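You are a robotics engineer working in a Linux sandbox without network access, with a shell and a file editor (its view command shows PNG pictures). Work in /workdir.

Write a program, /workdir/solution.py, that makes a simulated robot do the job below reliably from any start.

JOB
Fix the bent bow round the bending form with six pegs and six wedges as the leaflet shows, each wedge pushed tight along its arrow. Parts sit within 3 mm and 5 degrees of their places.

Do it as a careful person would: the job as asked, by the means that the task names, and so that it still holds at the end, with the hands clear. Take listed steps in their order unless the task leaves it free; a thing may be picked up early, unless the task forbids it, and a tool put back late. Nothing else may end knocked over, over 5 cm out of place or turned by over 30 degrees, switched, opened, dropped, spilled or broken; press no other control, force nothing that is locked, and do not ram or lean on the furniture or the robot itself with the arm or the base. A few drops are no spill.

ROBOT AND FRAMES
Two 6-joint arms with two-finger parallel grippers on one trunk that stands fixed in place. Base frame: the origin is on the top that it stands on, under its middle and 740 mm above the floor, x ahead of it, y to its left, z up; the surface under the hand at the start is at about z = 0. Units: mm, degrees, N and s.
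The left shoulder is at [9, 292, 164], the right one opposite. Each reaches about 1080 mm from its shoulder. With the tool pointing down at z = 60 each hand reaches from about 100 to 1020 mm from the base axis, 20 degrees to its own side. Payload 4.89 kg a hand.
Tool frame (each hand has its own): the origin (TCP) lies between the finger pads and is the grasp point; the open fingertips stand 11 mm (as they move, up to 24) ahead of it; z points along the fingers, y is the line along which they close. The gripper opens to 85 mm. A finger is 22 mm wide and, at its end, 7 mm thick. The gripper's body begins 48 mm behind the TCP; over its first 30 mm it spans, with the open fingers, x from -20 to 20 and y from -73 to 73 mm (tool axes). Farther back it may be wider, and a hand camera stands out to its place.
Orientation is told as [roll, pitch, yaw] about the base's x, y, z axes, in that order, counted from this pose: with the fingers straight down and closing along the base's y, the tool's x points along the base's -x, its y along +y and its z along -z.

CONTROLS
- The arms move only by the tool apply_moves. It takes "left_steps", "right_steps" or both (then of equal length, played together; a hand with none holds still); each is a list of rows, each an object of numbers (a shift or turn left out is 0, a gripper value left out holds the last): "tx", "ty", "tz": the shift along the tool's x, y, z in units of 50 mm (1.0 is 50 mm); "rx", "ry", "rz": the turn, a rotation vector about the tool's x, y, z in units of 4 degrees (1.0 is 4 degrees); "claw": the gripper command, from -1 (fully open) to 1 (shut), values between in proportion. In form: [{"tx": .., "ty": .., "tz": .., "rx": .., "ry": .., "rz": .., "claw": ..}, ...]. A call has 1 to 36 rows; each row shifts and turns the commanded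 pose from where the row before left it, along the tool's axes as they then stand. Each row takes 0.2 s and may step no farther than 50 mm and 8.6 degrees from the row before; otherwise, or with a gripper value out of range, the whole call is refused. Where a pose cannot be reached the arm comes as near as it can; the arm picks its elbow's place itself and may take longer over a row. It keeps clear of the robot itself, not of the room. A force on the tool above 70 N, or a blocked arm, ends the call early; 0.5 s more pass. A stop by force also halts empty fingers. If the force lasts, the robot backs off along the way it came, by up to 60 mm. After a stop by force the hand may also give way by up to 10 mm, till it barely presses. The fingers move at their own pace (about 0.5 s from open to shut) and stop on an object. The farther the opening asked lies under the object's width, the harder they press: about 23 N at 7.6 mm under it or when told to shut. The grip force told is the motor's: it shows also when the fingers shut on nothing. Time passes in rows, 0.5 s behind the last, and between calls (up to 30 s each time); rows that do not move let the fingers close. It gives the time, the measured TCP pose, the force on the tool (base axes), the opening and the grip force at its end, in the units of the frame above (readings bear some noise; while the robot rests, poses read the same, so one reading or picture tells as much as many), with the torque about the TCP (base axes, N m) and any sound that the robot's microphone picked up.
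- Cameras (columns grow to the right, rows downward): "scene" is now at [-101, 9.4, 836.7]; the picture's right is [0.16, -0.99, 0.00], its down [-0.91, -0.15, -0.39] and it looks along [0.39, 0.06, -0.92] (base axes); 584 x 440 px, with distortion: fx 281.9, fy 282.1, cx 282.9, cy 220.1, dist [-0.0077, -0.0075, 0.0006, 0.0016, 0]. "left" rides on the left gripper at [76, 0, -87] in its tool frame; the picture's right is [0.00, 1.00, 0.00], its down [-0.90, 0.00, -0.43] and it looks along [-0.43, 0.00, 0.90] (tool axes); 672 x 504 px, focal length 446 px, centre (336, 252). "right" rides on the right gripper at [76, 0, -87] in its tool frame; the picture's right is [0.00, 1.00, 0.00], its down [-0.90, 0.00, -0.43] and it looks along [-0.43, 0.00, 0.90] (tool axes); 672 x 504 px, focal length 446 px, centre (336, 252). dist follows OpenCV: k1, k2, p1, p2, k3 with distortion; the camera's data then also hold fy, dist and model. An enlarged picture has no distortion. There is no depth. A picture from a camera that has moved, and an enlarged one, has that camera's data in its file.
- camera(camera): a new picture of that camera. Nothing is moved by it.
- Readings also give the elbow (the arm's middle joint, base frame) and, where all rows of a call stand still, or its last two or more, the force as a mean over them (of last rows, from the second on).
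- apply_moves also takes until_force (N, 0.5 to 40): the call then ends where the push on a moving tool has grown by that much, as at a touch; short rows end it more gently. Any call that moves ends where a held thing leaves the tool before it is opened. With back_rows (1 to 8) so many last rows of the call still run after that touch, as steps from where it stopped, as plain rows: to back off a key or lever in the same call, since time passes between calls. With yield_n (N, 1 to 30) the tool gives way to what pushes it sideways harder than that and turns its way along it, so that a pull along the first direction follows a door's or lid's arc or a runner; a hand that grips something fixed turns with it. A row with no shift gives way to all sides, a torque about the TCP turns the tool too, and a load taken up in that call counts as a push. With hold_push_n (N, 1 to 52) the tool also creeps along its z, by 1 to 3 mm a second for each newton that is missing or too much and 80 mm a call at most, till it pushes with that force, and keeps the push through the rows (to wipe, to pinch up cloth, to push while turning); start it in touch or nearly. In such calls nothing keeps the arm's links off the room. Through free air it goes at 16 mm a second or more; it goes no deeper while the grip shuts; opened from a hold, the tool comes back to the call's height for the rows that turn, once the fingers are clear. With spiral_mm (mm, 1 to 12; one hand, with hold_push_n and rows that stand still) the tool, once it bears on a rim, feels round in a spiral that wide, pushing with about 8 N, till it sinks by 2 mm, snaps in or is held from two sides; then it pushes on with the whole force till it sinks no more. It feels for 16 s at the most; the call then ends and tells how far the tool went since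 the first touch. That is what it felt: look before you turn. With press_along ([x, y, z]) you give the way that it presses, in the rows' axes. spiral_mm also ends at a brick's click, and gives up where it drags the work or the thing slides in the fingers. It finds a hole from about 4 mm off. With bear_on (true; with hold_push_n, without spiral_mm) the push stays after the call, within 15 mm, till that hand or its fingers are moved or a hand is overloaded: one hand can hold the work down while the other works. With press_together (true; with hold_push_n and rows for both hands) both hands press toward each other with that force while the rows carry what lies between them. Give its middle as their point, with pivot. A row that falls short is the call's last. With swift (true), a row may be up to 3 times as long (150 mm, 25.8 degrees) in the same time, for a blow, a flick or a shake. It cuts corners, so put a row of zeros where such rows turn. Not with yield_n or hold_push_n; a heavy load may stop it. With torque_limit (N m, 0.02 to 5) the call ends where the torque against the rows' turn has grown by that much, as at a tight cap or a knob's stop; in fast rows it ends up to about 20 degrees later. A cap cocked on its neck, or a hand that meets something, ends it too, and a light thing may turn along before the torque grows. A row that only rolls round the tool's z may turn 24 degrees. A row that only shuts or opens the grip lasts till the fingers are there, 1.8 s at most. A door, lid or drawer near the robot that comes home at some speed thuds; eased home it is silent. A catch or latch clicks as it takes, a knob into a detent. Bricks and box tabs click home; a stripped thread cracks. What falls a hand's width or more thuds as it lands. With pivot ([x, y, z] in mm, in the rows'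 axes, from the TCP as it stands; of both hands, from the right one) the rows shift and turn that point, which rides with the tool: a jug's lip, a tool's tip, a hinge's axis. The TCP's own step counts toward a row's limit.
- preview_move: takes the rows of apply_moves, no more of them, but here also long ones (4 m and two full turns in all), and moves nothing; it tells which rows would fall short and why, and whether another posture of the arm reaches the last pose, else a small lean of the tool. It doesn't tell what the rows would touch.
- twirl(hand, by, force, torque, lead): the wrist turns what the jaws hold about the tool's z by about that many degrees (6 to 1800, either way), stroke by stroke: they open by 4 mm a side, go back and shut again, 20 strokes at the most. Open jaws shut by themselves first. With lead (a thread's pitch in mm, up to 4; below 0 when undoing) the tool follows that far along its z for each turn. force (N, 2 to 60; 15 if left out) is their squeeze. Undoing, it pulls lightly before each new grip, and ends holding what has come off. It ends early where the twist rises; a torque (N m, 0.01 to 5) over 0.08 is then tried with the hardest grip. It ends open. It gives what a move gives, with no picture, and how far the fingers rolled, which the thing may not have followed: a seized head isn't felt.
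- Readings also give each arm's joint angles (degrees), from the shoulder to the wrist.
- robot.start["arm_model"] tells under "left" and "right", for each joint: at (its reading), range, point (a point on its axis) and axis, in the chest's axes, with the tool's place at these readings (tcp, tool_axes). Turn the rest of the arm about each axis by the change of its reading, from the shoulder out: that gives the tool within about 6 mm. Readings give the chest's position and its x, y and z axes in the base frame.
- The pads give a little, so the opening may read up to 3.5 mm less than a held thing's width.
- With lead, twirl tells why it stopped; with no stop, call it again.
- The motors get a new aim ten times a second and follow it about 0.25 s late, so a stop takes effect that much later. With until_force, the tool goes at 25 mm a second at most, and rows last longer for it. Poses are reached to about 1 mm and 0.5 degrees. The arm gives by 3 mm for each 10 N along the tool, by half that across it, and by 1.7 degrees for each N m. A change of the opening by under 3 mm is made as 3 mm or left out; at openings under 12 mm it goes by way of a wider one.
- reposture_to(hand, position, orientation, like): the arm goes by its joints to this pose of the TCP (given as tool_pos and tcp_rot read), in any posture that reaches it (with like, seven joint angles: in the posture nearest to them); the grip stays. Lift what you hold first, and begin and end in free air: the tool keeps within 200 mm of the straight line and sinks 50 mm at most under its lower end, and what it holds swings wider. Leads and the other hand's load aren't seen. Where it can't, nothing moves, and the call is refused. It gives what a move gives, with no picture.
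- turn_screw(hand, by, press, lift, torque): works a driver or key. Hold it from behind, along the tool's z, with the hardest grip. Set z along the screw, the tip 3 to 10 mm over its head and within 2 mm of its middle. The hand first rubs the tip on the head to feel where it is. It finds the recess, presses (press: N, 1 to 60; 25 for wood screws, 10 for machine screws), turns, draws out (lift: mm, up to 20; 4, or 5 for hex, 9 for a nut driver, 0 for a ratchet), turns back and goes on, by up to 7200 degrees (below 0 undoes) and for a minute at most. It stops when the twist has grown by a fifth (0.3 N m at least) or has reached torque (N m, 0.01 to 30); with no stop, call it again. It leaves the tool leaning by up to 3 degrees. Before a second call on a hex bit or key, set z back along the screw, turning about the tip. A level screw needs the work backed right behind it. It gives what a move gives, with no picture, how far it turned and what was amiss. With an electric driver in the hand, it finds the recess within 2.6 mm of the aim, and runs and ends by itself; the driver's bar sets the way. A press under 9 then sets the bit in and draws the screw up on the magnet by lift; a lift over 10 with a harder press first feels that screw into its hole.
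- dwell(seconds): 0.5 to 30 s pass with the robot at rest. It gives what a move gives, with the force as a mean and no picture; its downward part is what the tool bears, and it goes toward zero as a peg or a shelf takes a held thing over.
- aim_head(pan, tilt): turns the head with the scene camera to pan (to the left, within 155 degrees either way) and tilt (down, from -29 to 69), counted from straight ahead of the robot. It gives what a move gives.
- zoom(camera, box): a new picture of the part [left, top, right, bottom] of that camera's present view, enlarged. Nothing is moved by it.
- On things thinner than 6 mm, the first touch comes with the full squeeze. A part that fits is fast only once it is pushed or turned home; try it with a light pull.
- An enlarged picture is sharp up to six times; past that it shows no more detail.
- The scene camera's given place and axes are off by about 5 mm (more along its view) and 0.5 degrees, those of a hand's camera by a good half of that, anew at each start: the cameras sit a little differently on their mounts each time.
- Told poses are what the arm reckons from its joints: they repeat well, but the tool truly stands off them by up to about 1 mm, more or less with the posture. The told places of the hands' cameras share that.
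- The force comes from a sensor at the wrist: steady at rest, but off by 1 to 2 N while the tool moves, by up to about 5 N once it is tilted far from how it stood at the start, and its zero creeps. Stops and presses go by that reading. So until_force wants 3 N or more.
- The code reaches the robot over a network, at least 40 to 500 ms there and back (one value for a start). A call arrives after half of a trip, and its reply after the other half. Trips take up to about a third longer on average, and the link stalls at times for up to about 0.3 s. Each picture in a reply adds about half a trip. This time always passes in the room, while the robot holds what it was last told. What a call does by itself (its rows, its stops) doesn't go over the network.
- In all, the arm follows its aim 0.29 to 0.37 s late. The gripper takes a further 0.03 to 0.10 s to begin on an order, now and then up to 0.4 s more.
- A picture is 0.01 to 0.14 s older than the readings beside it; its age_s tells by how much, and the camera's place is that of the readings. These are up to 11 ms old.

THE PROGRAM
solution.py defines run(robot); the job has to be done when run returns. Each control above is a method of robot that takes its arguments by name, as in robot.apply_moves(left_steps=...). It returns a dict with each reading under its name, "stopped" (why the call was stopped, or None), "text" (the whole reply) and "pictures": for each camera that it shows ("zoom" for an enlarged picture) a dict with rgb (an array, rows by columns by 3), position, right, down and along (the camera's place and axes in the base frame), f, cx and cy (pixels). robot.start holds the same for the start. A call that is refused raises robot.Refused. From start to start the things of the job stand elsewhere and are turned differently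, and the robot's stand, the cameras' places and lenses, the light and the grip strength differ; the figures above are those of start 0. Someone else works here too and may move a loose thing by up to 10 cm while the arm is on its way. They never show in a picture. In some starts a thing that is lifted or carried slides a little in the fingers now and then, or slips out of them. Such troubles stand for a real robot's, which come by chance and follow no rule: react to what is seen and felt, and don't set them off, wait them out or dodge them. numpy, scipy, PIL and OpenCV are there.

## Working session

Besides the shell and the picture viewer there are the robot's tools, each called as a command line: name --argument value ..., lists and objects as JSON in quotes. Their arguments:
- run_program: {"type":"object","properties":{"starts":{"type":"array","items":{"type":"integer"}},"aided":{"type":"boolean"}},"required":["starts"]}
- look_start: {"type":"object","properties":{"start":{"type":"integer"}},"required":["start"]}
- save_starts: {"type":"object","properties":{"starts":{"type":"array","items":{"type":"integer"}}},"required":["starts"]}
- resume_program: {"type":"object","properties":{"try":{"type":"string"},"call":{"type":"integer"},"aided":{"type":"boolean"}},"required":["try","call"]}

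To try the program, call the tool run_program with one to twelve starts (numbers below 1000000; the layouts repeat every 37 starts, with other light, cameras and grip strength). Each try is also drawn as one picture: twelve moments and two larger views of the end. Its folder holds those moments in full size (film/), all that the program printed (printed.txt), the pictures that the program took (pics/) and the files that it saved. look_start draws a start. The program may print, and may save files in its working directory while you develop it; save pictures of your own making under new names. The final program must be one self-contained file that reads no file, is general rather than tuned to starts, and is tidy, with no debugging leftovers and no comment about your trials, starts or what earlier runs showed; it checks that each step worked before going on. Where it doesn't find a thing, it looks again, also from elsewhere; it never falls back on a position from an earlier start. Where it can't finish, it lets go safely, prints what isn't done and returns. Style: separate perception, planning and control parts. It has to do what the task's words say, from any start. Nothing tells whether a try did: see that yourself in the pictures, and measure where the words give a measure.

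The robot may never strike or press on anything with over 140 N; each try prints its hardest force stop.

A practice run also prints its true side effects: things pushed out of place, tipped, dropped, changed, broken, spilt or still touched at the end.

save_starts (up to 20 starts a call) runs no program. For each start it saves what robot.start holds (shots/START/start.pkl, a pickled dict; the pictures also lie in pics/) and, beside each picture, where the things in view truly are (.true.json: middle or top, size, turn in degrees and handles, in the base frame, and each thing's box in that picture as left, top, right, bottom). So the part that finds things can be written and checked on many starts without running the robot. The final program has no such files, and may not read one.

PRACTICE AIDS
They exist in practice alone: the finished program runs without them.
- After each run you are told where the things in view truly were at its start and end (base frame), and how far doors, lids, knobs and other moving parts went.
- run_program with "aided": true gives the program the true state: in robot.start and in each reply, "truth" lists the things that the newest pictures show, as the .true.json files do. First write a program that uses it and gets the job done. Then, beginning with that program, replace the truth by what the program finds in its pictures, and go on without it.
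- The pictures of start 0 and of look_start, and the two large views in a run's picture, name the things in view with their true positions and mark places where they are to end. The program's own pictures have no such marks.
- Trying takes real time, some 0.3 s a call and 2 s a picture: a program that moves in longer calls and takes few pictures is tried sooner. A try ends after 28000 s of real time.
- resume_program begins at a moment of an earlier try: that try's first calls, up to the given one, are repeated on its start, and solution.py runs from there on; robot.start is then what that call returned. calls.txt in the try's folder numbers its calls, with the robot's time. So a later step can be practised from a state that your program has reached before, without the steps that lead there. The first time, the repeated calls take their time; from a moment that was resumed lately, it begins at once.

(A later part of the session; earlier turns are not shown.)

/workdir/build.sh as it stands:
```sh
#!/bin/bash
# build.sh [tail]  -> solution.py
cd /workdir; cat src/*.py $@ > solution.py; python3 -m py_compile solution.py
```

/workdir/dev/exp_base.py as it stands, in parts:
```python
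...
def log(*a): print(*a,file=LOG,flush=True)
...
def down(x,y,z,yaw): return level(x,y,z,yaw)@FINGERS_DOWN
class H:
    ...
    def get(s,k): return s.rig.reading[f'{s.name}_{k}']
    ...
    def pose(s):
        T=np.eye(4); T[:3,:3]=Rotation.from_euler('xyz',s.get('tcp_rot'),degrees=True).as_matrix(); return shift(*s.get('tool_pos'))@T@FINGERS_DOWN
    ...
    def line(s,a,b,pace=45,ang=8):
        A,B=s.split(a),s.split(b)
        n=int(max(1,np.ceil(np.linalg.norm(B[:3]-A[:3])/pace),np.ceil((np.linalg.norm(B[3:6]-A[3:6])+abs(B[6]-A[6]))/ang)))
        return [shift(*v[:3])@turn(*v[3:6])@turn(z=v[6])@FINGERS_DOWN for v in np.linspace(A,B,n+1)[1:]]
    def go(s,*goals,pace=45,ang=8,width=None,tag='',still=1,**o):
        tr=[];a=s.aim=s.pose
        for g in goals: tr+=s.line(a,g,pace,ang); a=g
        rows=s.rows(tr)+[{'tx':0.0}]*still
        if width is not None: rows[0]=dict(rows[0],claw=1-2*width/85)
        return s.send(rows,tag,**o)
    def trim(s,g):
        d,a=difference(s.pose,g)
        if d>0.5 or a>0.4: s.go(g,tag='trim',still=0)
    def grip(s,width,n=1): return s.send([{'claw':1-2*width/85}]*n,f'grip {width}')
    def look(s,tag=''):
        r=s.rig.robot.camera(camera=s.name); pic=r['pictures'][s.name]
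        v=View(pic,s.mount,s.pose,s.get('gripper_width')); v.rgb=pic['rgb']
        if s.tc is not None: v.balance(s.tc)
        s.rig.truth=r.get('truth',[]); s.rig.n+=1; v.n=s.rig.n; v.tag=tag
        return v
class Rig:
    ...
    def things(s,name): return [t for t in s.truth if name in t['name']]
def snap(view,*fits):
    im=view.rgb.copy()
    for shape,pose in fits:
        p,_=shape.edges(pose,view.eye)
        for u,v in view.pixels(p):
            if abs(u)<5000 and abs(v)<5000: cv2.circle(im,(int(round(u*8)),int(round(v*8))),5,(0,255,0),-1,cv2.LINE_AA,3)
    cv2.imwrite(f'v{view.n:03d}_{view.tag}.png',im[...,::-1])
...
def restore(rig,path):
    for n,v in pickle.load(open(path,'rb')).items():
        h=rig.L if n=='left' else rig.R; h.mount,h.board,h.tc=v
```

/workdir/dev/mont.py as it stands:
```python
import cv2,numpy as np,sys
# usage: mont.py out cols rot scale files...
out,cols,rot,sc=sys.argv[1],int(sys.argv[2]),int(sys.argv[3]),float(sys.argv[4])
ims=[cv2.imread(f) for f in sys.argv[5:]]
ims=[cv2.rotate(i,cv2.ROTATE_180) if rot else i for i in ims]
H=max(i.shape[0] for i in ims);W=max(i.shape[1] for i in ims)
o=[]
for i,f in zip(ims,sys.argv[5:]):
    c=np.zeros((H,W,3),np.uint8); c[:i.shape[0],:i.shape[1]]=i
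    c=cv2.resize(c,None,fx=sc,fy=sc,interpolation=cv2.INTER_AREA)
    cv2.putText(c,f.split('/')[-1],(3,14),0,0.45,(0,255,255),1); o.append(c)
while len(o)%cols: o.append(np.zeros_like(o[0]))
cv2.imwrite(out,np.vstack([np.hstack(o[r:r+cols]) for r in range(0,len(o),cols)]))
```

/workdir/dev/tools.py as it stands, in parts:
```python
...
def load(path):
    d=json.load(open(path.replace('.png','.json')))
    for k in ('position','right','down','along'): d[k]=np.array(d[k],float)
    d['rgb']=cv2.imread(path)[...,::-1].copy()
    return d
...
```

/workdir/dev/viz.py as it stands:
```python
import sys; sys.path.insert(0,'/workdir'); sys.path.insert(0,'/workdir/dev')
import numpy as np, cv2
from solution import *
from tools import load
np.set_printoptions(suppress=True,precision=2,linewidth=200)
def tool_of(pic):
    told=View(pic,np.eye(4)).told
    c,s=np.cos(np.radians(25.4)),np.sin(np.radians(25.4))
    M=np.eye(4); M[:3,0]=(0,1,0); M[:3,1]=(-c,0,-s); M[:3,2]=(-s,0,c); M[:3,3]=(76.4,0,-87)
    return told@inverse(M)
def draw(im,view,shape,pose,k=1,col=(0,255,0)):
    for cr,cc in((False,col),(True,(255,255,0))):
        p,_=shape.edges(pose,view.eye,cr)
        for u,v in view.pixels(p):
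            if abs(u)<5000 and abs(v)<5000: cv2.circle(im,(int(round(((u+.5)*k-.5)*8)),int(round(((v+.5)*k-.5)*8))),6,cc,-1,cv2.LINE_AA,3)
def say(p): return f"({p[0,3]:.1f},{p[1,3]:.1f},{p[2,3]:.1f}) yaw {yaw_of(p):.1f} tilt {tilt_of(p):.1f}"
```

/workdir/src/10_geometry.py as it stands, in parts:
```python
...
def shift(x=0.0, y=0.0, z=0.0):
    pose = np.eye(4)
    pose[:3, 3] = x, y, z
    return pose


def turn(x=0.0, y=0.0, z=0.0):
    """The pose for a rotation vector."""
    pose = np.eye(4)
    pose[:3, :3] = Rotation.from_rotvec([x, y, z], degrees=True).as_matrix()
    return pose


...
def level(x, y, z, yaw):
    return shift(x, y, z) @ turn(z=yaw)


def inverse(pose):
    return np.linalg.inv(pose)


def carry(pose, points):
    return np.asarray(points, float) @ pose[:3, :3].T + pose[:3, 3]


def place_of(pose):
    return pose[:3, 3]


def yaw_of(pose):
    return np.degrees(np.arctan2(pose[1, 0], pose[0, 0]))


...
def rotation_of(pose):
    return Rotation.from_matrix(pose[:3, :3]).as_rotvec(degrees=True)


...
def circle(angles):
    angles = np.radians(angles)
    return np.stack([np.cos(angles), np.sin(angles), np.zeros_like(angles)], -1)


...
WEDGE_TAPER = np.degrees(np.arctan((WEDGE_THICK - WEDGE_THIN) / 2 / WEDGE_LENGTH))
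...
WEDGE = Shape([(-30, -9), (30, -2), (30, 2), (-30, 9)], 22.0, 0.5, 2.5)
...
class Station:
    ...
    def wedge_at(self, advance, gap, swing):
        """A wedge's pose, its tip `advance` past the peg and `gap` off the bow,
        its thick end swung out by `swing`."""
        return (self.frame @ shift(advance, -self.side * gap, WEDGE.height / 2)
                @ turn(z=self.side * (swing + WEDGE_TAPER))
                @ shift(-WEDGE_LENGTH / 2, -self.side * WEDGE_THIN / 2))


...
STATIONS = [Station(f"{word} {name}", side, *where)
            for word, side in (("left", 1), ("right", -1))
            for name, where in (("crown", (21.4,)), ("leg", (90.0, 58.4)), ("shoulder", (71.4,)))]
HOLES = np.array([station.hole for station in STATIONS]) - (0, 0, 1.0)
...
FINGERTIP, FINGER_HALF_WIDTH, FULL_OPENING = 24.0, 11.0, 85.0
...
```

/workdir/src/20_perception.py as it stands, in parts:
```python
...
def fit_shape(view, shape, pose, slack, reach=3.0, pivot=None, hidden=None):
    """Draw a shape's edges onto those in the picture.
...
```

```bash
cd /workdir/runs/010_start25 && cat printed.txt; sed -e 's/err \[[^]]*\] \[[^]]*\] //' -e 's/np.float..//g' -e 's/stopped in row.*//' log.txt | head -78 | cut -c1-200; grep -iE "sound|click|thud" texts.txt | sort | uniq -c | head; python3 ../../dev/mont.py ../../dev/a.png 4 0 0.7 $(ls v*.png | head -16)
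```

```text
===== left crown
  right  (384.6,-254.6,100.8) yaw -98.8 tilt 0.1 F [0.0, -0.3, 0.5] T [0.06, 0.0, -0.02] w 32.0 0.1 t 223.1  
wedge (386.9,-223.9,11.0) yaw 88.4 tilt 0.0 ((0.96776414), (1.0)) (386, -223, 88)
  right  (386.4,-256.1,56.1) yaw -98.3 tilt 0.1 F [-0.1, -0.2, 0.6] T [0.03, 0.0, 0.02] w 32.0 0.0 t 224.2  
  right  (385.8,-256.2,30.7) yaw -98.3 tilt 0.4 F [0.0, -0.5, 0.3] T [0.07, 0.03, 0.01] w 32.0 0.1 t 226.4  
  right grip 0 (385.8,-256.2,30.6) yaw -98.3 tilt 0.4 F [0.1, -0.3, 0.5] T [0.04, 0.03, 0.02] w 18.4 21.2 t 227.6  
  right  (503.0,42.4,111.7) yaw -55.6 tilt 0.5 F [0.1, 0.0, 0.5] T [0.0, 0.03, 0.03] w 18.4 21.1 t 231.3  
inhand [-0.16 -0.82  0.97] [-0.12 -1.04  0.22] ((0.88908714), (0.8307692307692308)) [([481.0, 68.0, 92.0], 131.0, 1)] (482.7,67.3,93.0) yaw 131.4 tilt 1.0
  right  (503.1,41.3,90.2) yaw -55.7 tilt 0.5 F [-0.3, -0.2, 0.4] T [0.04, -0.04, 0.03] w 18.4 21.0 t 232.5  
  right trim (503.1,41.2,89.0) yaw -55.7 tilt 0.5 F [-0.6, 0.0, 0.7] T [0.01, -0.07, 0.03] w 18.4 20.8 t 233.4  
  right set (503.5,42.1,60.3) yaw -56.2 tilt 0.5 F [-0.1, 0.0, 0.9] T [0.01, -0.02, 0.02] w 18.4 21.4 t 236.1 STOP 
want (503.0,41.6,59.7) yaw -55.9 tilt 0.5
  right grip 22 (503.4,42.1,60.3) yaw -56.2 tilt 0.5 F [-0.1, 0.1, 0.8] T [0.0, -0.02, 0.02] w 22.4 0.1 t 237.4  
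  right  (503.3,42.0,90.1) yaw -56.2 tilt 0.5 F [-0.2, -0.1, 0.0] T [0.02, -0.01, -0.02] w 22.4 0.0 t 239.1  
free adv 0.6 gap 3.0 swing 13.0 ((0.882311), (1.0)) [([482.0, 68.0, 41.0], 131.0, 0)] (483.4,67.4,41.0) yaw 131.1 tilt 0.0
  right  (517.8,38.4,89.5) yaw -48.8 tilt 0.1 F [-0.3, 0.1, -0.1] T [-0.03, -0.03, 0.01] w 0.0 15.9 t 240.4  
  right  (518.7,37.8,58.2) yaw -48.8 tilt 0.1 F [-0.2, -0.5, 0.3] T [0.1, -0.02, 0.01] w 0.0 15.3 t 242.8  
  right push(0, 2.2, 13) (515.6,39.9,59.3) yaw -48.8 tilt 0.1 F [0.1, -0.3, -0.2] T [0.07, 0.01, 0.0] w 0.0 16.0 t 243.9  
  right push(8, 1.2, 7) (505.5,41.9,59.1) yaw -55.0 tilt 0.2 F [0.4, -0.3, 0.2] T [0.06, 0.05, 0.01] w 0.0 15.8 t 245.5  
at (8, 1.2, 7) adv 7.4 gap 1.6 swing 10.6 ((0.8800125), (0.7692307692307693)) [([477.0, 73.0, 41.0], 128.0, 0)]
  right push(14, 0.9, 4) (500.1,45.7,59.0) yaw -58.0 tilt 0.3 F [0.2, -0.5, -0.1] T [0.1, 0.03, 0.0] w 0.0 15.4 t 246.9  
  right push(20, 0.8, 0) (494.3,47.3,58.5) yaw -62.0 tilt 0.4 F [0.3, -0.1, 0.0] T [0.03, 0.05, 0.01] w 0.0 16.1 t 248.2  
at (20, 0.8, 0) adv 18.7 gap -1.0 swing 2.9 ((0.60925996), (0.7538461538461538)) [([469.0, 81.0, 41.0], 126.0, 0)]
  right drive 15 (490.5,58.7,58.9) yaw -61.8 tilt 0.4 F [0.5, -2.4, 0.5] T [0.01, 0.02, 0.01] w 0.0 15.4 t 251.2 STOP 
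driven adv 28.2 gap -1.8 swing 2.9 tool adv 31.7 gap 1.1 swing 0.1 ((0.7778059), (0.7230769230769231)) [([463.0, 90.0, 41.0], 122.0, 1)] (464.7,87.9,41.0) yaw 120.9 tilt 0.0
  right drive 30 (489.4,60.5,59.4) yaw -62.0 tilt 0.8 F [8.8, -20.7, 3.4] T [-0.36, -0.11, 0.08] w 0.0 11.4 t 253.5  
driven adv 28.3 gap -1.8 swing 2.7 tool adv 33.6 gap 1.1 swing -0.1 ((0.7864431), (0.7230769230769231)) [([462.0, 92.0, 41.0], 122.0, 1)] (464.6,88.0,41.0) yaw 120.8 tilt 0.0
  right  (487.7,62.9,128.3) yaw -61.9 tilt 0.4 F [0.3, -0.2, -0.2] T [0.04, 0.08, -0.01] w 0.0 16.1 t 255.6  
===== left leg
  right  (341.2,-407.8,101.8) yaw 171.4 tilt 0.3 F [0.0, -0.1, 0.2] T [0.05, 0.0, 0.0] w 32.0 0.0 t 260.0  
wedge (374.8,-409.5,11.0) yaw -2.1 tilt 0.0 ((0.940325), (1.0)) (374, -409, -2)
  right  (342.9,-407.6,56.7) yaw 171.4 tilt 0.2 F [0.0, -0.1, 0.3] T [0.03, 0.01, 0.02] w 32.0 0.1 t 261.3  
  right  (343.0,-408.5,30.5) yaw 170.9 tilt 0.2 F [0.2, -0.3, 0.7] T [0.06, 0.05, 0.02] w 32.0 0.0 t 263.5  
  right grip 0 (343.0,-408.5,30.5) yaw 170.9 tilt 0.2 F [0.2, -0.3, 0.7] T [0.05, 0.03, 0.02] w 18.4 20.9 t 264.6  
  right  (346.9,191.9,107.6) yaw 20.8 tilt 0.6 F [-0.1, -0.4, 0.3] T [0.08, 0.01, 0.03] w 18.4 21.0 t 271.8  
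inhand [-1.24 -0.38  0.61] [ 0.23 -0.64  0.03] ((0.8317957), (0.7846153846153846)) [([318.0, 177.0, 88.0], -152.0, 1)] (319.8,177.7,88.7) yaw -152.2 tilt 0.9
  right  (347.6,192.0,89.9) yaw 20.8 tilt 0.6 F [0.2, -0.2, 0.2] T [0.05, 0.01, 0.03] w 18.4 20.6 t 272.9  
  right trim (347.6,191.9,89.8) yaw 20.8 tilt 0.6 F [0.0, 0.1, 0.4] T [-0.01, -0.01, 0.02] w 18.4 20.3 t 273.9  
  right set (348.1,191.5,60.6) yaw 20.3 tilt 0.6 F [0.2, -0.4, 1.4] T [0.09, 0.04, 0.05] w 18.4 20.7 t 276.5 STOP 
want (347.5,191.5,59.9) yaw 20.7 tilt 0.6
  right grip 22 (348.1,191.4,60.6) yaw 20.3 tilt 0.6 F [0.6, -0.1, 0.5] T [0.04, 0.09, 0.04] w 22.4 0.1 t 277.8  
  right  (348.0,191.3,90.5) yaw 20.3 tilt 0.6 F [0.3, -0.5, -0.2] T [0.07, 0.07, -0.02] w 22.4 0.0 t 279.4  
free adv -0.6 gap 2.2 swing 20.7 ((0.8643092), (1.0)) [([319.0, 177.0, 41.0], -153.0, 0)] (321.0,177.3,41.0) yaw -152.6 tilt 0.0
  right  (357.8,204.6,89.1) yaw 27.5 tilt 0.2 F [-0.1, -0.5, 0.2] T [0.05, -0.03, 0.01] w 0.0 15.8 t 280.7  
  right  (357.9,204.4,59.0) yaw 27.5 tilt 0.2 F [0.3, 0.2, 0.5] T [0.0, 0.06, 0.03] w 0.0 15.8 t 283.1  
  right push(0, 2.2, 21) (353.4,202.5,59.3) yaw 27.5 tilt 0.2 F [0.5, 0.3, 0.1] T [-0.03, 0.1, 0.01] w 0.0 15.4 t 284.3  
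  right push(8, 1.2, 10) (352.3,190.0,58.5) yaw 16.6 tilt 0.1 F [0.1, 0.1, -0.1] T [-0.01, 0.05, 0.01] w 0.0 15.6 t 286.0  
at (8, 1.2, 10) adv 6.7 gap 0.4 swing 16.2 ((0.8456132), (0.7692307692307693)) [([314.0, 173.0, 41.0], -157.0, 0)]
  right push(14, 0.9, 4) (348.6,181.9,58.3) yaw 10.8 tilt 0.0 F [0.3, 0.4, 0.4] T [-0.05, 0.09, 0.0] w 0.0 15.4 t 287.6  
  right push(20, 0.8, 0) (344.0,177.4,59.2) yaw 6.8 tilt 0.1 F [0.3, 0.2, 0.5] T [0.0, 0.06, 0.01] w 0.0 16.2 t 288.9  
at (20, 0.8, 0) adv 19.0 gap 0.1 swing 2.1 ((0.7666024), (0.7538461538461538)) [([303.0, 167.0, 41.0], -168.0, 0)]
  right drive 15 (331.3,177.5,60.6) yaw 6.7 tilt 0.7 F [1.8, 0.3, 0.6] T [0.01, 0.02, 0.01] w 0.0 15.1 t 291.9 STOP 
driven adv 30.1 gap -0.2 swing -0.6 tool adv 32.7 gap 0.9 swing 0.0 ((0.84505755), (0.7692307692307693)) [([291.0, 164.0, 42.0], -173.0, 2)] (294.3,164.4,41.0) yaw -173.9 tilt 0.0
  right drive 30 (329.5,177.2,60.2) yaw 6.5 tilt 0.6 F [20.6, 2.3, 2.0] T [0.05, -0.36, 0.03] w 0.0 11.0 t 293.9  
driven adv 31.3 gap -0.5 swing -0.4 tool adv 34.6 gap 0.8 swing -0.2 ((0.8465914), (0.7538461538461538)) [([290.0, 164.0, 42.0], -173.0, 2)] (293.0,164.2,41.0) yaw -173.7 tilt 0.0
  right  (327.6,176.7,127.9) yaw 6.6 tilt 0.7 F [-0.2, 0.0, -0.2] T [0.01, -0.02, -0.02] w 0.0 15.8 t 296.0  
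===== left shoulder
  right  (315.8,-339.5,103.0) yaw -176.9 tilt 0.1 F [0.0, -0.2, 0.8] T [0.04, 0.01, 0.01] w 32.0 0.0 t 301.8  
wedge (347.2,-333.7,11.0) yaw 9.7 tilt 0.0 ((0.94948715), (1.0)) (347, -334, 10)
  right  (315.9,-338.4,55.4) yaw -176.8 tilt 0.2 F [0.2, 0.0, 0.5] T [0.02, 0.05, 0.01] w 32.0 0.1 t 303.1  
  right  (315.2,-339.4,31.0) yaw -176.9 tilt 0.3 F [0.0, 0.0, 0.7] T [0.02, 0.02, 0.02] w 32.0 0.0 t 305.1  
  right grip 0 (315.2,-339.4,31.0) yaw -176.9 tilt 0.3 F [0.2, -0.2, 0.7] T [0.05, 0.04, 0.02] w 18.4 21.0 t 306.3  
  right  (453.0,159.7,109.1) yaw -5.6 tilt 0.4 F [-0.2, 0.0, 0.6] T [0.02, -0.01, 0.0] w 18.4 20.2 t 312.4  
inhand [-2.91 -0.71 -1.28] [ 1.5   2.07 -1.07] ((0.6264365), (0.8)) [([423.0, 160.0, 87.0], -180.0, 7)] (423.4,159.7,87.9) yaw 180.0 tilt 2.5
  right  (450.0,159.3,92.3) yaw -4.7 tilt 0.4 F [-0.1, 0.1, 0.6] T [0.0, 0.01, 0.02] w 18.4 21.0 t 313.6  
  right set (449.9,158.8,59.5) yaw -4.2 tilt 0.5 F [-0.1, 0.0, 1.1] T [0.08, 0.0, 0.01] w 18.4 21.0 t 316.4 STOP 
want (449.9,158.8,62.2) yaw -4.5 tilt 0.4
  right grip 22 (449.9,158.7,59.4) yaw -4.2 tilt 0.5 F [0.1, -0.1, 0.4] T [0.02, 0.03, 0.03] w 21.9 0.1 t 318.2  
  right  (449.6,158.5,89.9) yaw -4.2 tilt 0.5 F [0.1, -0.1, -0.1] T [0.02, 0.03, -0.02] w 22.4 0.0 t 319.9  
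free adv -1.6 gap 2.4 swing 13.4 ((0.89204365), (1.0)) [([420.0, 158.0, 41.0], -179.0, 0)] (421.8,158.1,41.0) yaw -178.5 tilt 0.0
  right  (466.7,166.3,88.5) yaw 1.6 tilt 0.0 F [0.0, -0.1, 0.2] T [0.02, 0.02, 0.01] w 0.0 16.1 t 321.2  
  right  (466.7,166.8,59.2) yaw 1.6 tilt 0.0 F [0.0, -0.3, 0.5] T [0.05, 0.01, 0.01] w 0.0 15.9 t 323.4  
  right push(0, 2.2, 13) (460.8,165.7,59.3) yaw 1.1 tilt 0.1 F [0.5, 0.0, 0.4] T [0.01, 0.08, 0.01] w 0.0 16.3 t 324.6  
  right push(8, 1.2, 7) (454.4,159.8,59.3) yaw -5.2 tilt 0.4 F [0.4, 0.3, 0.4] T [-0.03, 0.09, 0.0] w 0.0 15.6 t 325.9  
at (8, 1.2, 7) adv 6.4 gap 0.5 swing 10.9 ((0.88987696), (0.7692307692307693)) [([412.0, 158.0, 41.0], 179.0, 0)]
  right push(14, 0.9, 4) (447.8,158.3,58.7) yaw -7.6 tilt 0.1 F [0.7, 0.1, 0.4] T [0.01, 0.1, 0.0] w 0.0 15.9 t 327.5  
  right push(20, 0.8, 0) (442.6,155.1,58.8) yaw -11.9 tilt 0.1 F [0.7, 0.1, 0.0] T [-0.01, 0.12, 0.0] w 0.0 16.3 t 328.8  
at (20, 0.8, 0) adv 18.6 gap -1.2 swing 4.1 ((0.63153195), (0.7692307692307693)) [([401.0, 158.0, 41.0], 175.0, 0)]
```

View /workdir/dev/a.png

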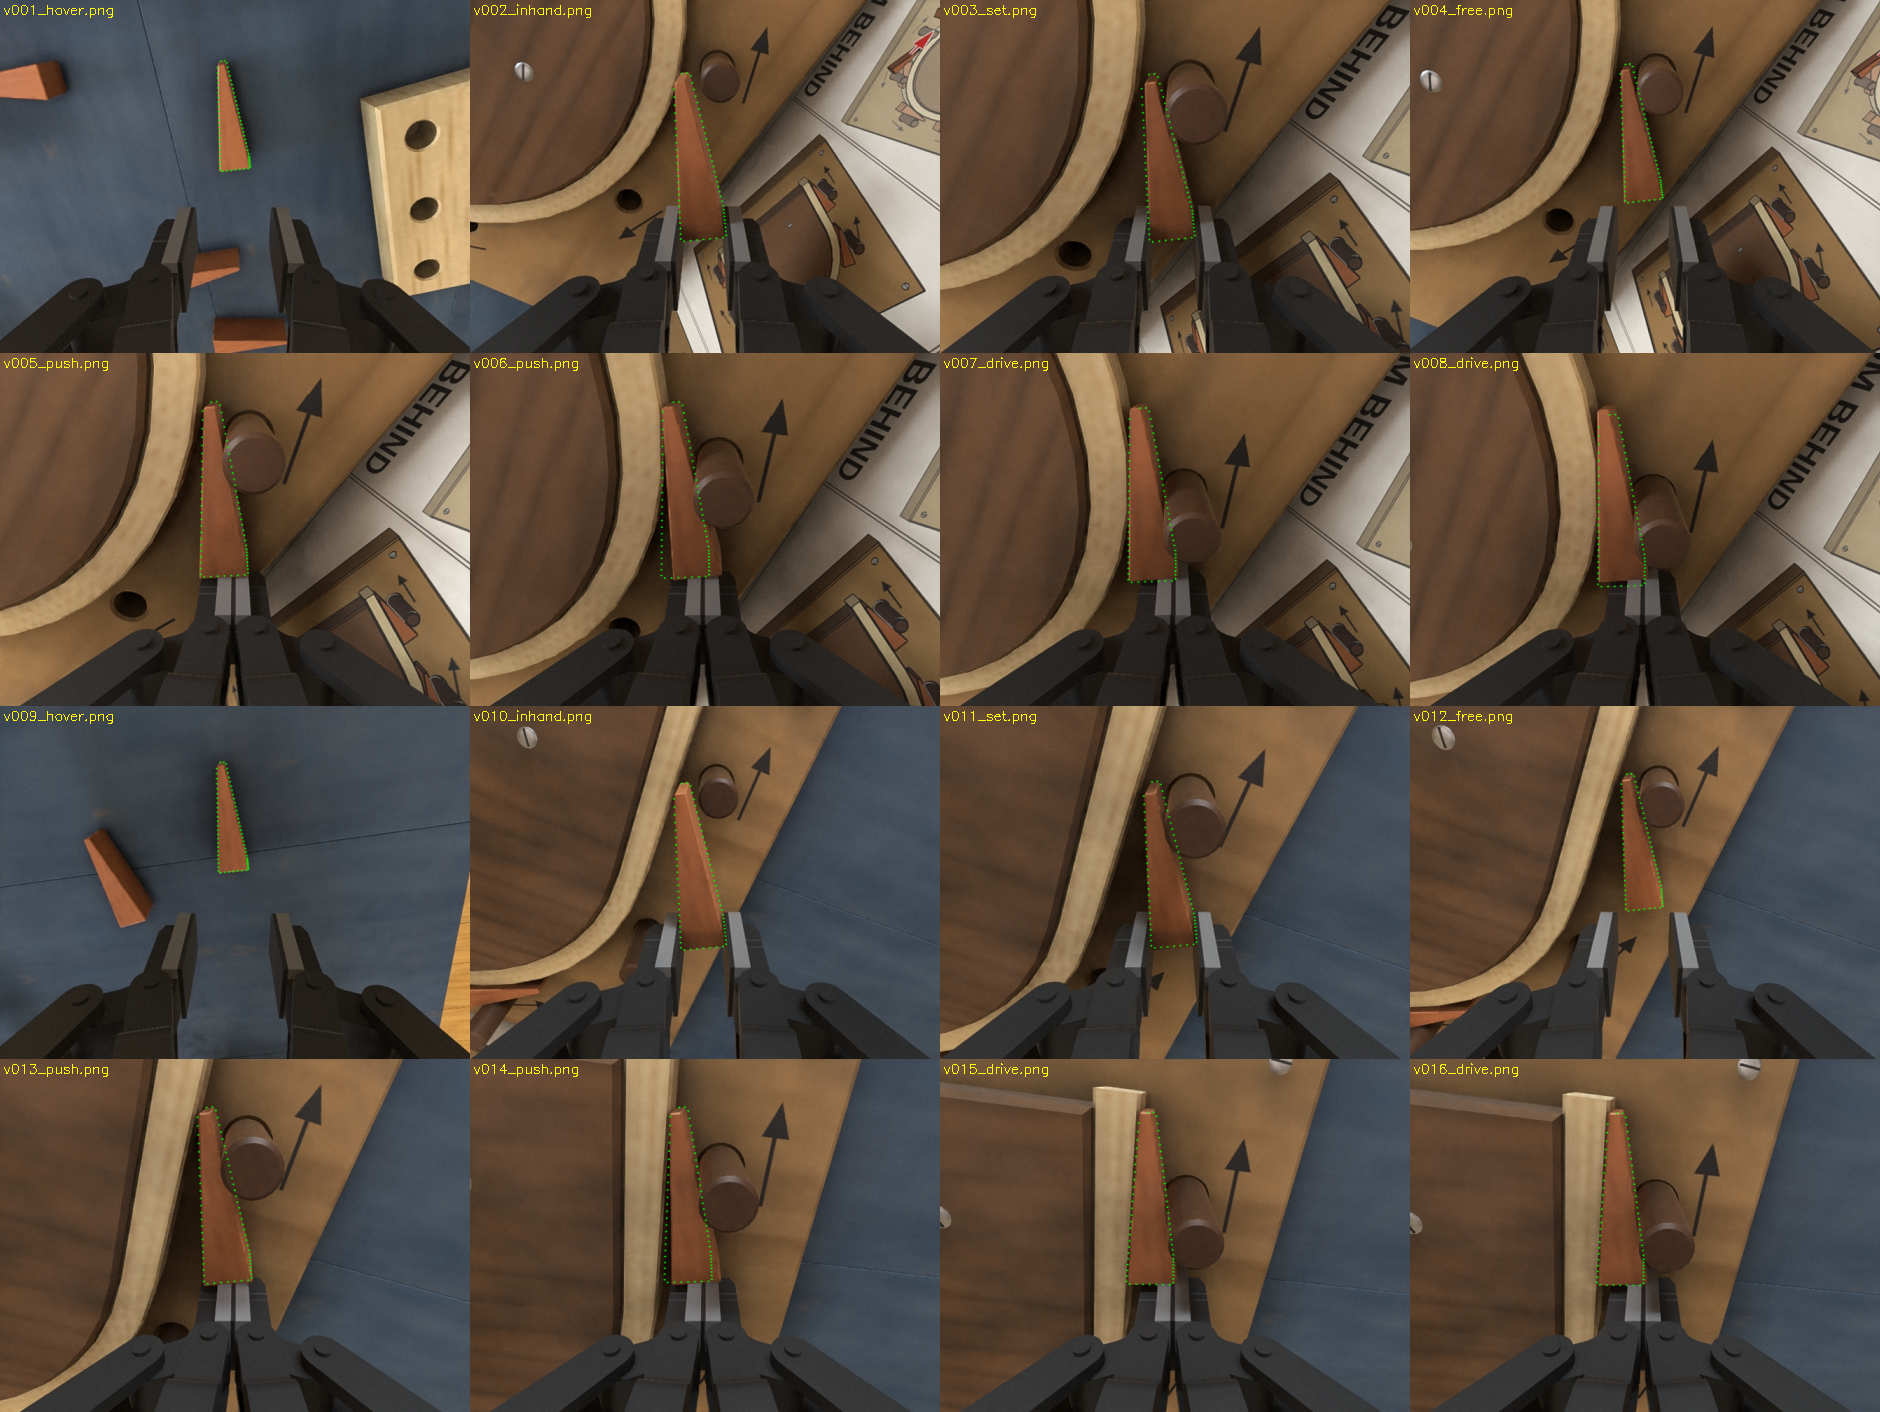

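```bash
cd /workdir && sed -e 's/err \[[^]]*\] \[[^]]*\] //' -e 's/np.float..//g' -e 's/stopped in row.*//' runs/010_start25/log.txt | sed -n 79,84p | cut -c1-200; cat > dev/leaf.py <<'E'
from viz import *
p=load('runs/005_start0/pics/006_zoom.png'); print({k:v for k,v in p.items() if k!='rgb'})
q=load('runs/005_start0/pics/007_zoom.png'); print({k:v for k,v in q.items() if k!='rgb'})
a=cv2.resize(p['rgb'],None,fx=1.5,fy=1.5,interpolation=cv2.INTER_CUBIC); b=cv2.resize(q['rgb'],None,fx=1.5,fy=1.5,interpolation=cv2.INTER_CUBIC)
cv2.imwrite('dev/a.png',np.hstack([a,b])[...,::-1])
E
python3 dev/leaf.py
```

```text
  right drive 15 (429.6,158.1,59.6) yaw -12.0 tilt 0.7 F [2.7, -0.9, 0.8] T [0.01, 0.05, 0.02] w 0.0 15.7 t 332.1 STOP 
driven adv 29.8 gap -1.6 swing 1.6 tool adv 32.8 gap -0.0 swing -0.1 ((0.792363), (0.7384615384615385)) [([388.0, 159.0, 42.0], 170.0, 1)] (390.7,158.2,41.0) yaw 169.7 tilt 0.0
  right drive 30 (427.9,159.4,59.9) yaw -12.1 tilt 0.6 F [18.0, -7.0, 1.5] T [-0.13, -0.35, 0.09] w 0.0 11.1 t 334.0  
driven adv 31.1 gap -2.1 swing 1.0 tool adv 34.9 gap 0.8 swing -0.2 ((0.7279899), (0.7538461538461538)) [([386.0, 159.0, 42.0], 172.0, 2)] (389.3,157.7,41.0) yaw 169.1 tilt 0.0
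  right  (426.0,160.3,128.9) yaw -12.1 tilt 0.5 F [0.1, -0.1, -0.2] T [0.02, 0.03, -0.02] w 0.0 16.0 t 336.1  
===== right crown
{'position': array([293.9,  71.6, 396.8]), 'right': array([0., 1., 0.]), 'down': array([ 0.64, -0.  ,  0.77]), 'along': array([ 0.77,  0.  , -0.64]), 'f': 1873.1, 'cx': 1033.2, 'cy': 701.4, 'age_s': 0.037}
{'position': array([293.9,  71.6, 396.8]), 'right': array([0., 1., 0.]), 'down': array([ 0.64, -0.  ,  0.77]), 'along': array([ 0.77,  0.  , -0.64]), 'f': 3746.1, 'cx': 1730.4, 'cy': 940.8, 'age_s': 0.027}
```

View /workdir/dev/a.png

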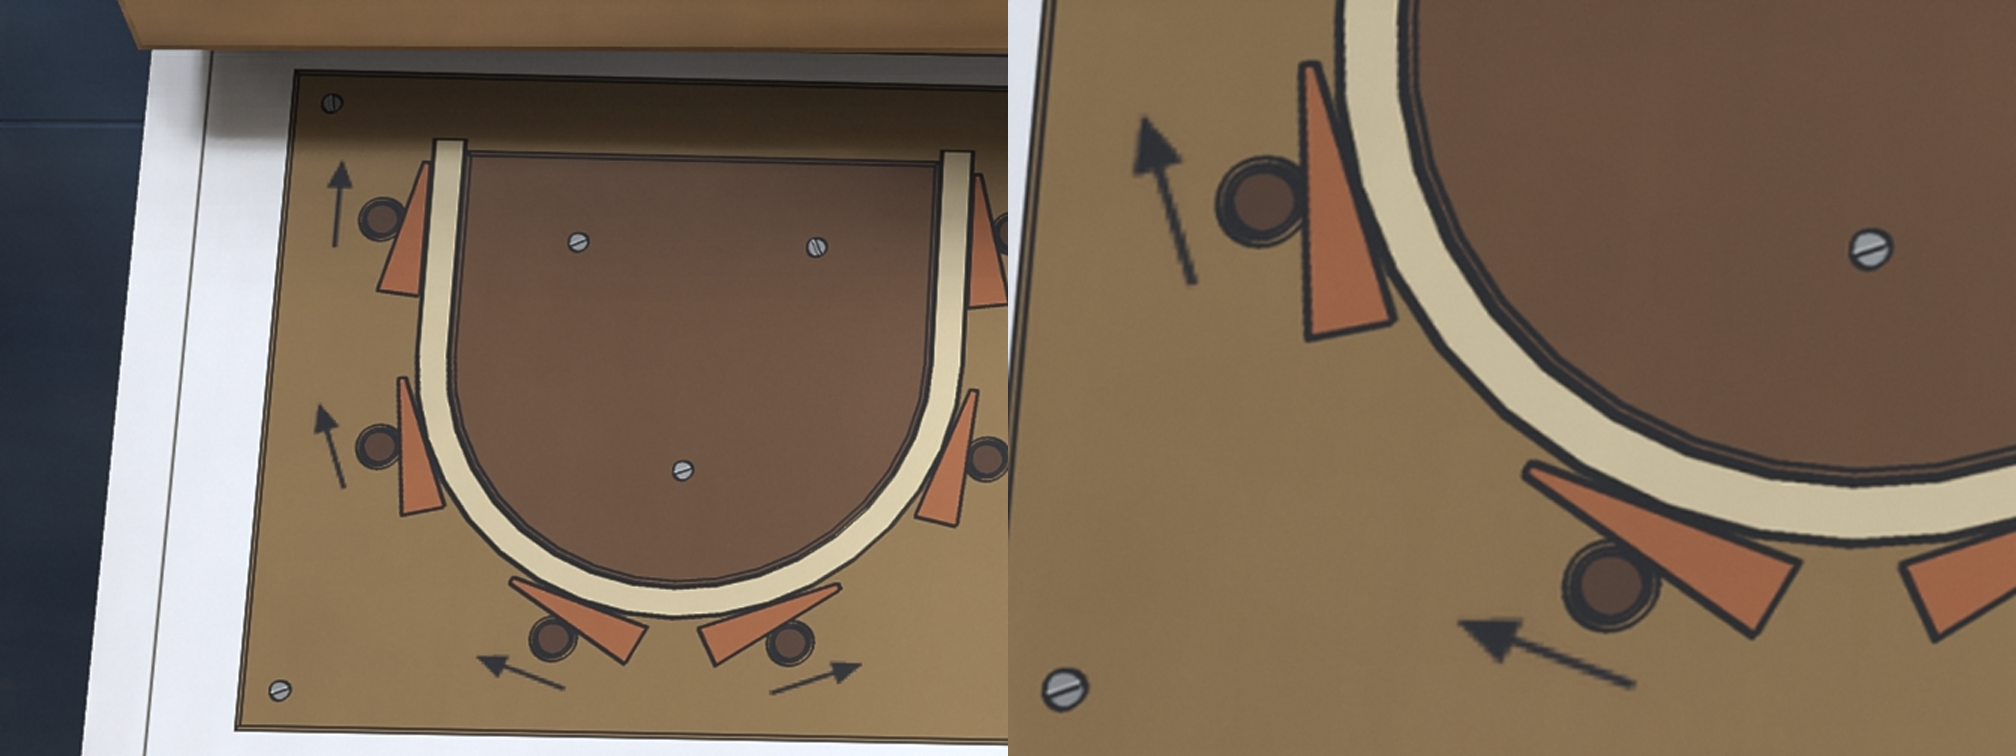

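```bash
cd /workdir && cat > dev/leaf.py <<'E'
from viz import *
p=load('runs/005_start0/pics/006_zoom.png'); q=load('runs/005_start0/pics/007_zoom.png')
def norm(p,uv): return (np.array(uv,float)-[p['cx'],p['cy']])/p['f']
def centre(p,uv,r):
    im=p['rgb'].astype(np.float32); w=im[...,0]-im[...,2]
    u,v=map(int,np.round(uv)); s=w[v-r:v+r+1,u-r:u+r+1]; bg=np.median(np.r_[s[0],s[-1]]); m=np.clip((bg-s)/(bg-np.percentile(s,10)),0,1)>0.5
    c=ndimage.center_of_mass(ndimage.binary_fill_holes(m)); return np.array([u-r+c[1],v-r+c[0]])
px=np.array([(332,103),(280,690),(578,242),(817,247),(683,470)])/1.5
bd=np.array([(-110.2,-157.8),(148.2,-157.8),(-50,-50),(-50,50),(50,0)])
px=np.array([centre(p,u,11) for u in px]); print(px)
# pegs as further points
H,_=cv2.findHomography(bd,norm(p,px)); print(cv2.perspectiveTransform(norm(p,px)[None],np.linalg.inv(H))[0]-bd)
def back(pic,uv): return cv2.perspectiveTransform(norm(pic,uv)[None],np.linalg.inv(H))[0]
print('pegs',back(p,np.array([(381,219),(378,447),(553,638),(789,643),(987,459)])/1.5), HOLES[:,:2])
res=0.125
outs=[]
for pic,st in((p,STATIONS[4]),(q,STATIONS[5]),(q,STATIONS[3]),(p,STATIONS[0]),(p,STATIONS[2])):
    xs=np.arange(-42,42,res); ys=np.arange(-14,32,res)
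    X,Y=np.meshgrid(xs,ys); P=carry(st.frame,np.stack([X,-st.side*Y,0*X],-1))[...,:2]
    n=cv2.perspectiveTransform(P.reshape(1,-1,2),H).reshape(P.shape); uv=(n*pic['f']+[pic['cx'],pic['cy']]).astype(np.float32)
    im=cv2.remap(pic['rgb'],uv[...,0],uv[...,1],cv2.INTER_CUBIC); im=np.clip(im*1.5,0,255).astype(np.uint8)
    c=carry(inverse(st.frame)@st.wedge_at(29,0,0),[(-30,-9,0),(30,-2,0),(30,2,0),(-30,9,0)])
    to=lambda x,y:(int(round((x+42)/res)),int(round((y+14)/res)))
    pts=np.array([to(a[0],-st.side*a[1]) for a in c]); cv2.polylines(im,[pts],True,(0,255,0),1)
    cv2.circle(im,to(0,18.7),int(8/res),(0,255,255),1); cv2.line(im,to(-42,0),to(42,0),(0,255,255),1); cv2.putText(im,st.name,(5,20),0,0.7,(255,255,0),1)
    outs.append(im)
outs.append(outs[0]*0)
cv2.imwrite('dev/a.png',np.vstack([np.hstack(outs[:2]),np.hstack(outs[2:4]),np.hstack(outs[4:])])[...,::-1])
E
python3 dev/leaf.py
```

```text
[[220.92  68.36]
 [186.18 459.95]
 [385.23 160.97]
 [544.11 164.42]
 [454.84 313.33]]
[[ 0.02 -0.02]
 [-0.03 -0.02]
 [-0.    0.08]
 [-0.06 -0.06]
 [ 0.07  0.03]]
pegs [[ -58.1  -132.83]
 [  42.81 -126.08]
 [ 123.78  -48.23]
 [ 123.91   48.34]
 [  42.48  125.88]] [[ 123.74   48.49]
 [ -58.4   132.9 ]
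 [  42.39  125.96]
 [ 123.74  -48.49]
 [ -58.4  -132.9 ]
 [  42.39 -125.96]]
```

View /workdir/dev/a.png

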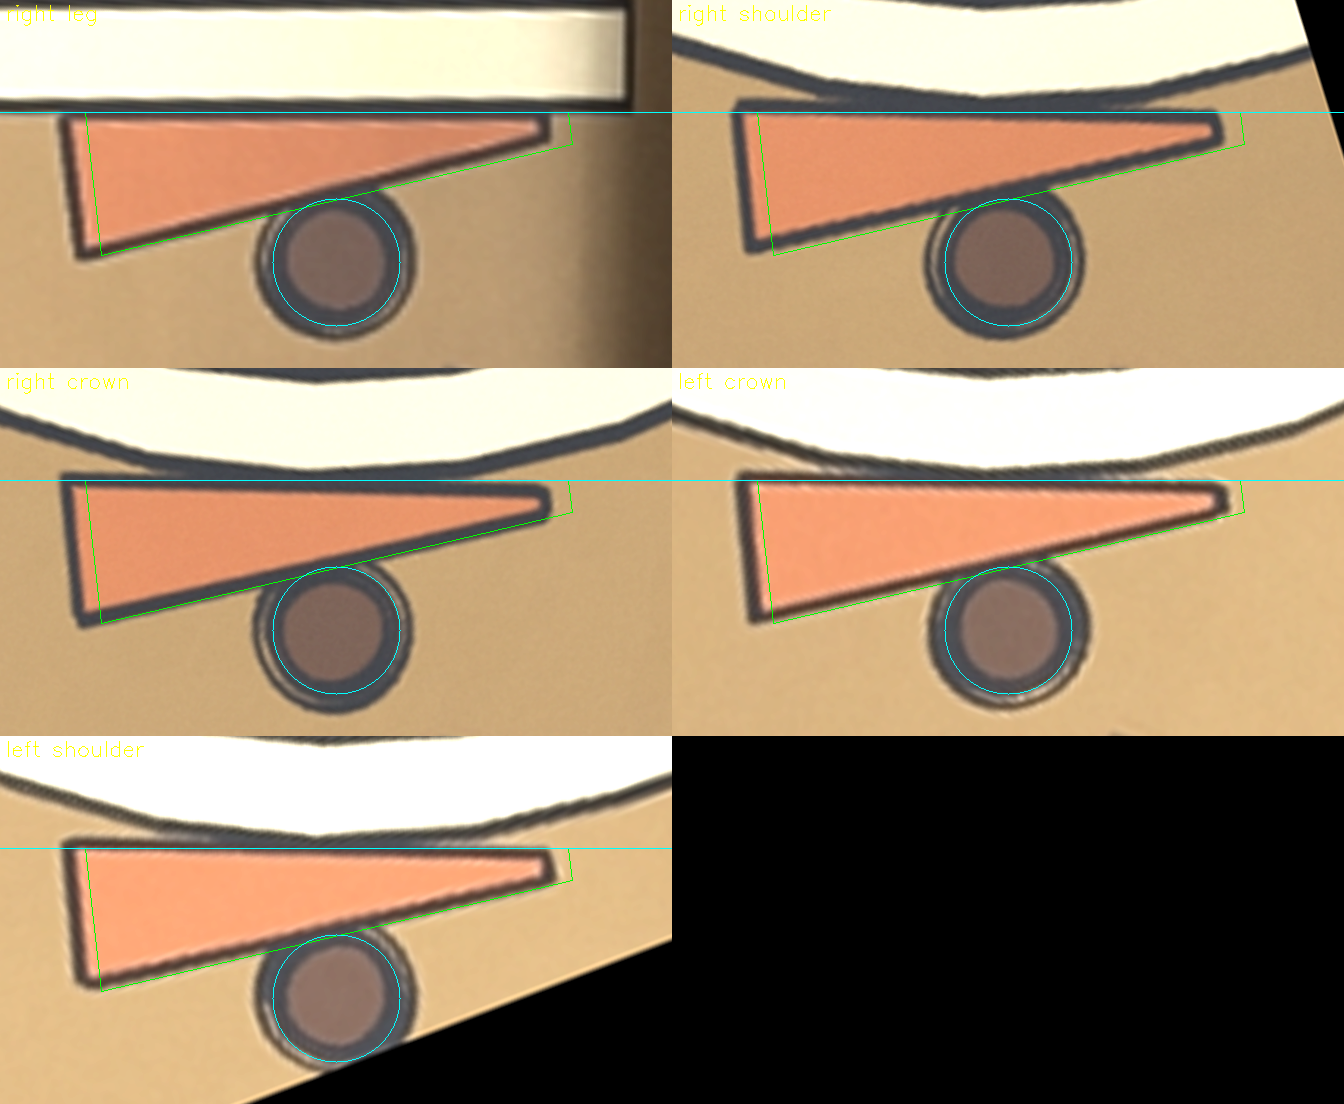

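```bash
cd /workdir
cat > dev/exp4.py <<'E'
def run(robot):
    try: job(robot)
    except Exception:
        import traceback; print(traceback.format_exc())
def job(robot):
    rig=Rig(robot); L,R=rig.L,rig.R
    restore(rig,'/workdir/runs/008_start25/cal.pkl')
    W=[(386,-223,88),(374,-409,-2),(347,-334,10),(262,-185,175),(181,-105,120),(175,-212,41)]
    B=R.board; TB=level(352.3,44.9,0,0)
    def state(st,p,B=B):
        q=inverse(B@st.frame)@p; c=carry(q,(30,st.side*2,0)); return f"adv {c[0]:.1f} gap {-st.side*c[1]:.1f} swing {st.side*yaw_of(q)-WEDGE_TAPER:.1f}"
    def near(st): return [(state(st,level(*t['centre'],t['yaw']),TB),t['centre'],t['tilt']) for t in rig.things('wedge') if np.hypot(*(np.array(t['centre'][:2])-carry(B,st.hole)[:2]))<45]
    rec=[]
    for w,st in list(zip(W,STATIONS))[:5]:
        log('=====',st.name)
        grasp=shift(-30,st.side*9,-11+7+FINGERTIP)@turn(z=-st.side*WEDGE_TAPER)@shift(-1,-st.side*9,0)@turn(x=180)
        p=level(w[0],w[1],11,w[2]); g=p@grasp
        R.go(shift(z=110)@g,shift(z=70)@g,width=32); v=R.look('hover')
        f=fit_shape(v,WEDGE,p,(3,3,0,0,0,3),3)
        g=f.pose@grasp
        R.go(shift(z=25)@g,still=0); R.go(g,pace=5,until_force=6); R.grip(0,1); held=inverse(R.pose)@f.pose
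        swing=21 if st.on_leg else 13
        target=B@st.wedge_at(0,2.2,swing)
        t=target@inverse(held)
        R.go(shift(z=100)@g,shift(z=70)@t,shift(z=50)@t,pace=35); v=R.look('inhand')
        exp=R.pose@held; f=fit_shape(v,WEDGE,exp,(2,1,1,1,3,3),2,pivot=R.pose@shift(z=15))
        d=inverse(exp)@f.pose; log('inhand',place_of(d),rotation_of(d),f[1:],near(st)); held=inverse(R.pose)@f.pose
        flat=inverse(level(*place_of(f.pose),yaw_of(f.pose)))@R.pose; t=target@flat
        R.go(shift(z=30)@t,still=0); R.trim(shift(z=30)@t)
        R.go(shift(z=-4)@t,pace=4,until_force=6,tag='set')
        R.grip(22,1); R.go(shift(z=30)@R.pose,pace=10)
        push=shift(-30-11,-st.side*(7 if st.on_leg else 2),-11+5+FINGERTIP)@turn(x=180)
        s0=target@shift(-4)@push
        R.go(shift(z=30)@s0,width=0); R.go(s0,pace=5,until_force=6)
        e=0 if st.on_leg else -1.4
        path=[(0,2.2,swing),(8,1.2,10 if st.on_leg else 5),(14,0.9,4 if st.on_leg else 1),(20,0.5,e),(24,0.3,e)]
        R.go(*[B@st.wedge_at(*q)@push for q in path],pace=3,ang=3,until_force=12,still=0,tag='lead')
        R.trim(B@st.wedge_at(*path[-1])@push)
        way=(B@st.frame)[:3,0]
        for k in range(9 if st.name in('left leg','left shoulder','right leg') else 7):
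            rows=[dict(zip(('tx','ty','tz'),map(float,R.pose[:3,:3].T@way/50)))]+[{'tx':0.}]*2
            r=rig.reading=robot.apply_moves(right_steps=rows)
            v=R.look('step'); p=R.pose@inverse(push); p=level(*p[:2,3],41,yaw_of(p)); f=fit_shape(v,WEDGE,p,(3,1,0,0,0,2),2)
            rec.append((st.name,k,v.rgb,v.pose,v.tool,rig.truth))
            log('step',k,'F %.1f'%(-np.dot(R.get('ft_force'),way)),R.get('ft_force'),'tool',state(st,p)[:8],'fit',state(st,f.pose),round(float(f.support),2),near(st))
        snap(v,(WEDGE,f.pose))
        b=R.pose@shift(-4); R.go(b,shift(z=70)@b,pace=20); v=R.look('left'); log('left',near(st))
    R.go(down(*carry(B,(-20,0,260)),0)); v=R.look('end'); snap(v)
    for st in STATIONS: log(st.name,near(st))
    pickle.dump(rec,open('rec.pkl','wb'))
E
./build.sh dev/exp_base.py dev/exp4.py
```

```text
(no output)
```

resume_program --try "009_start25" --call 204 --aided true

```text
start 25: the program ran to its end; ended at 516 s after 170 calls; force stops 0; side effects: none; picture: runs/011_start25/film.png
truly, at the start (base frame, mm): bent oak bow middle [469.0, 449.0, 10.0], turned 41.0 degrees; walnut peg middle [490.0, -246.0, 40.0], turned -82.0 degrees; cherry wedge middle [386.0, -223.0, 11.0], turned 88.0 degrees; walnut peg middle [497.0, -296.0, 40.0], turned -82.0 degrees; cherry wedge middle [374.0, -409.0, 11.0], turned -2.0 degrees; walnut peg middle [505.0, -345.0, 40.0], turned -82.0 degrees; cherry wedge middle [181.0, -105.0, 11.0], turned 120.0 degrees; walnut peg middle [540.0, -239.0, 40.0], turned -82.0 degrees; cherry wedge middle [262.0, -185.0, 11.0], turned 175.0 degrees; walnut peg middle [547.0, -288.0, 40.0], turned -82.0 degrees; cherry wedge middle [347.0, -334.0, 11.0], turned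 10.0 degrees; walnut peg middle [554.0, -338.0, 40.0], turned -82.0 degrees; cherry wedge middle [175.0, -212.0, 11.0], turned 41.0 degrees; leaflet middle [619.0, 55.0, 133.0], turned -89.0 degrees; peg block middle [522.0, -292.0, 13.0], turned -82.0 degrees
truly, at the end (base frame, mm): bent oak bow middle [361.0, 45.0, 40.0], turned -90.0 degrees; walnut peg middle [476.0, 94.0, 39.0], turned -73.0 degrees; cherry wedge middle [464.0, 88.0, 41.0], turned 115.0 degrees; walnut peg middle [294.0, 178.0, 39.0], turned 169.0 degrees; cherry wedge middle [296.0, 165.0, 41.0], turned -173.0 degrees; walnut peg middle [394.0, 171.0, 39.0], turned -21.0 degrees; cherry wedge middle [293.0, -74.0, 41.0], turned 173.0 degrees; walnut peg middle [476.0, -4.0, 39.0], turned -110.0 degrees; cherry wedge middle [463.0, 2.0, 41.0], turned -117.0 degrees; walnut peg middle [294.0, -88.0, 39.0], turned -160.0 degrees; cherry wedge middle [391.0, 158.0, 41.0], turned 167.0 degrees; walnut peg middle [395.0, -107.0, 38.0], turned -177.0 degrees; cherry wedge middle [175.0, -212.0, 11.0], turned 41.0 degrees; leaflet middle [622.0, 7.0, 133.0], turned -88.0 degrees
```

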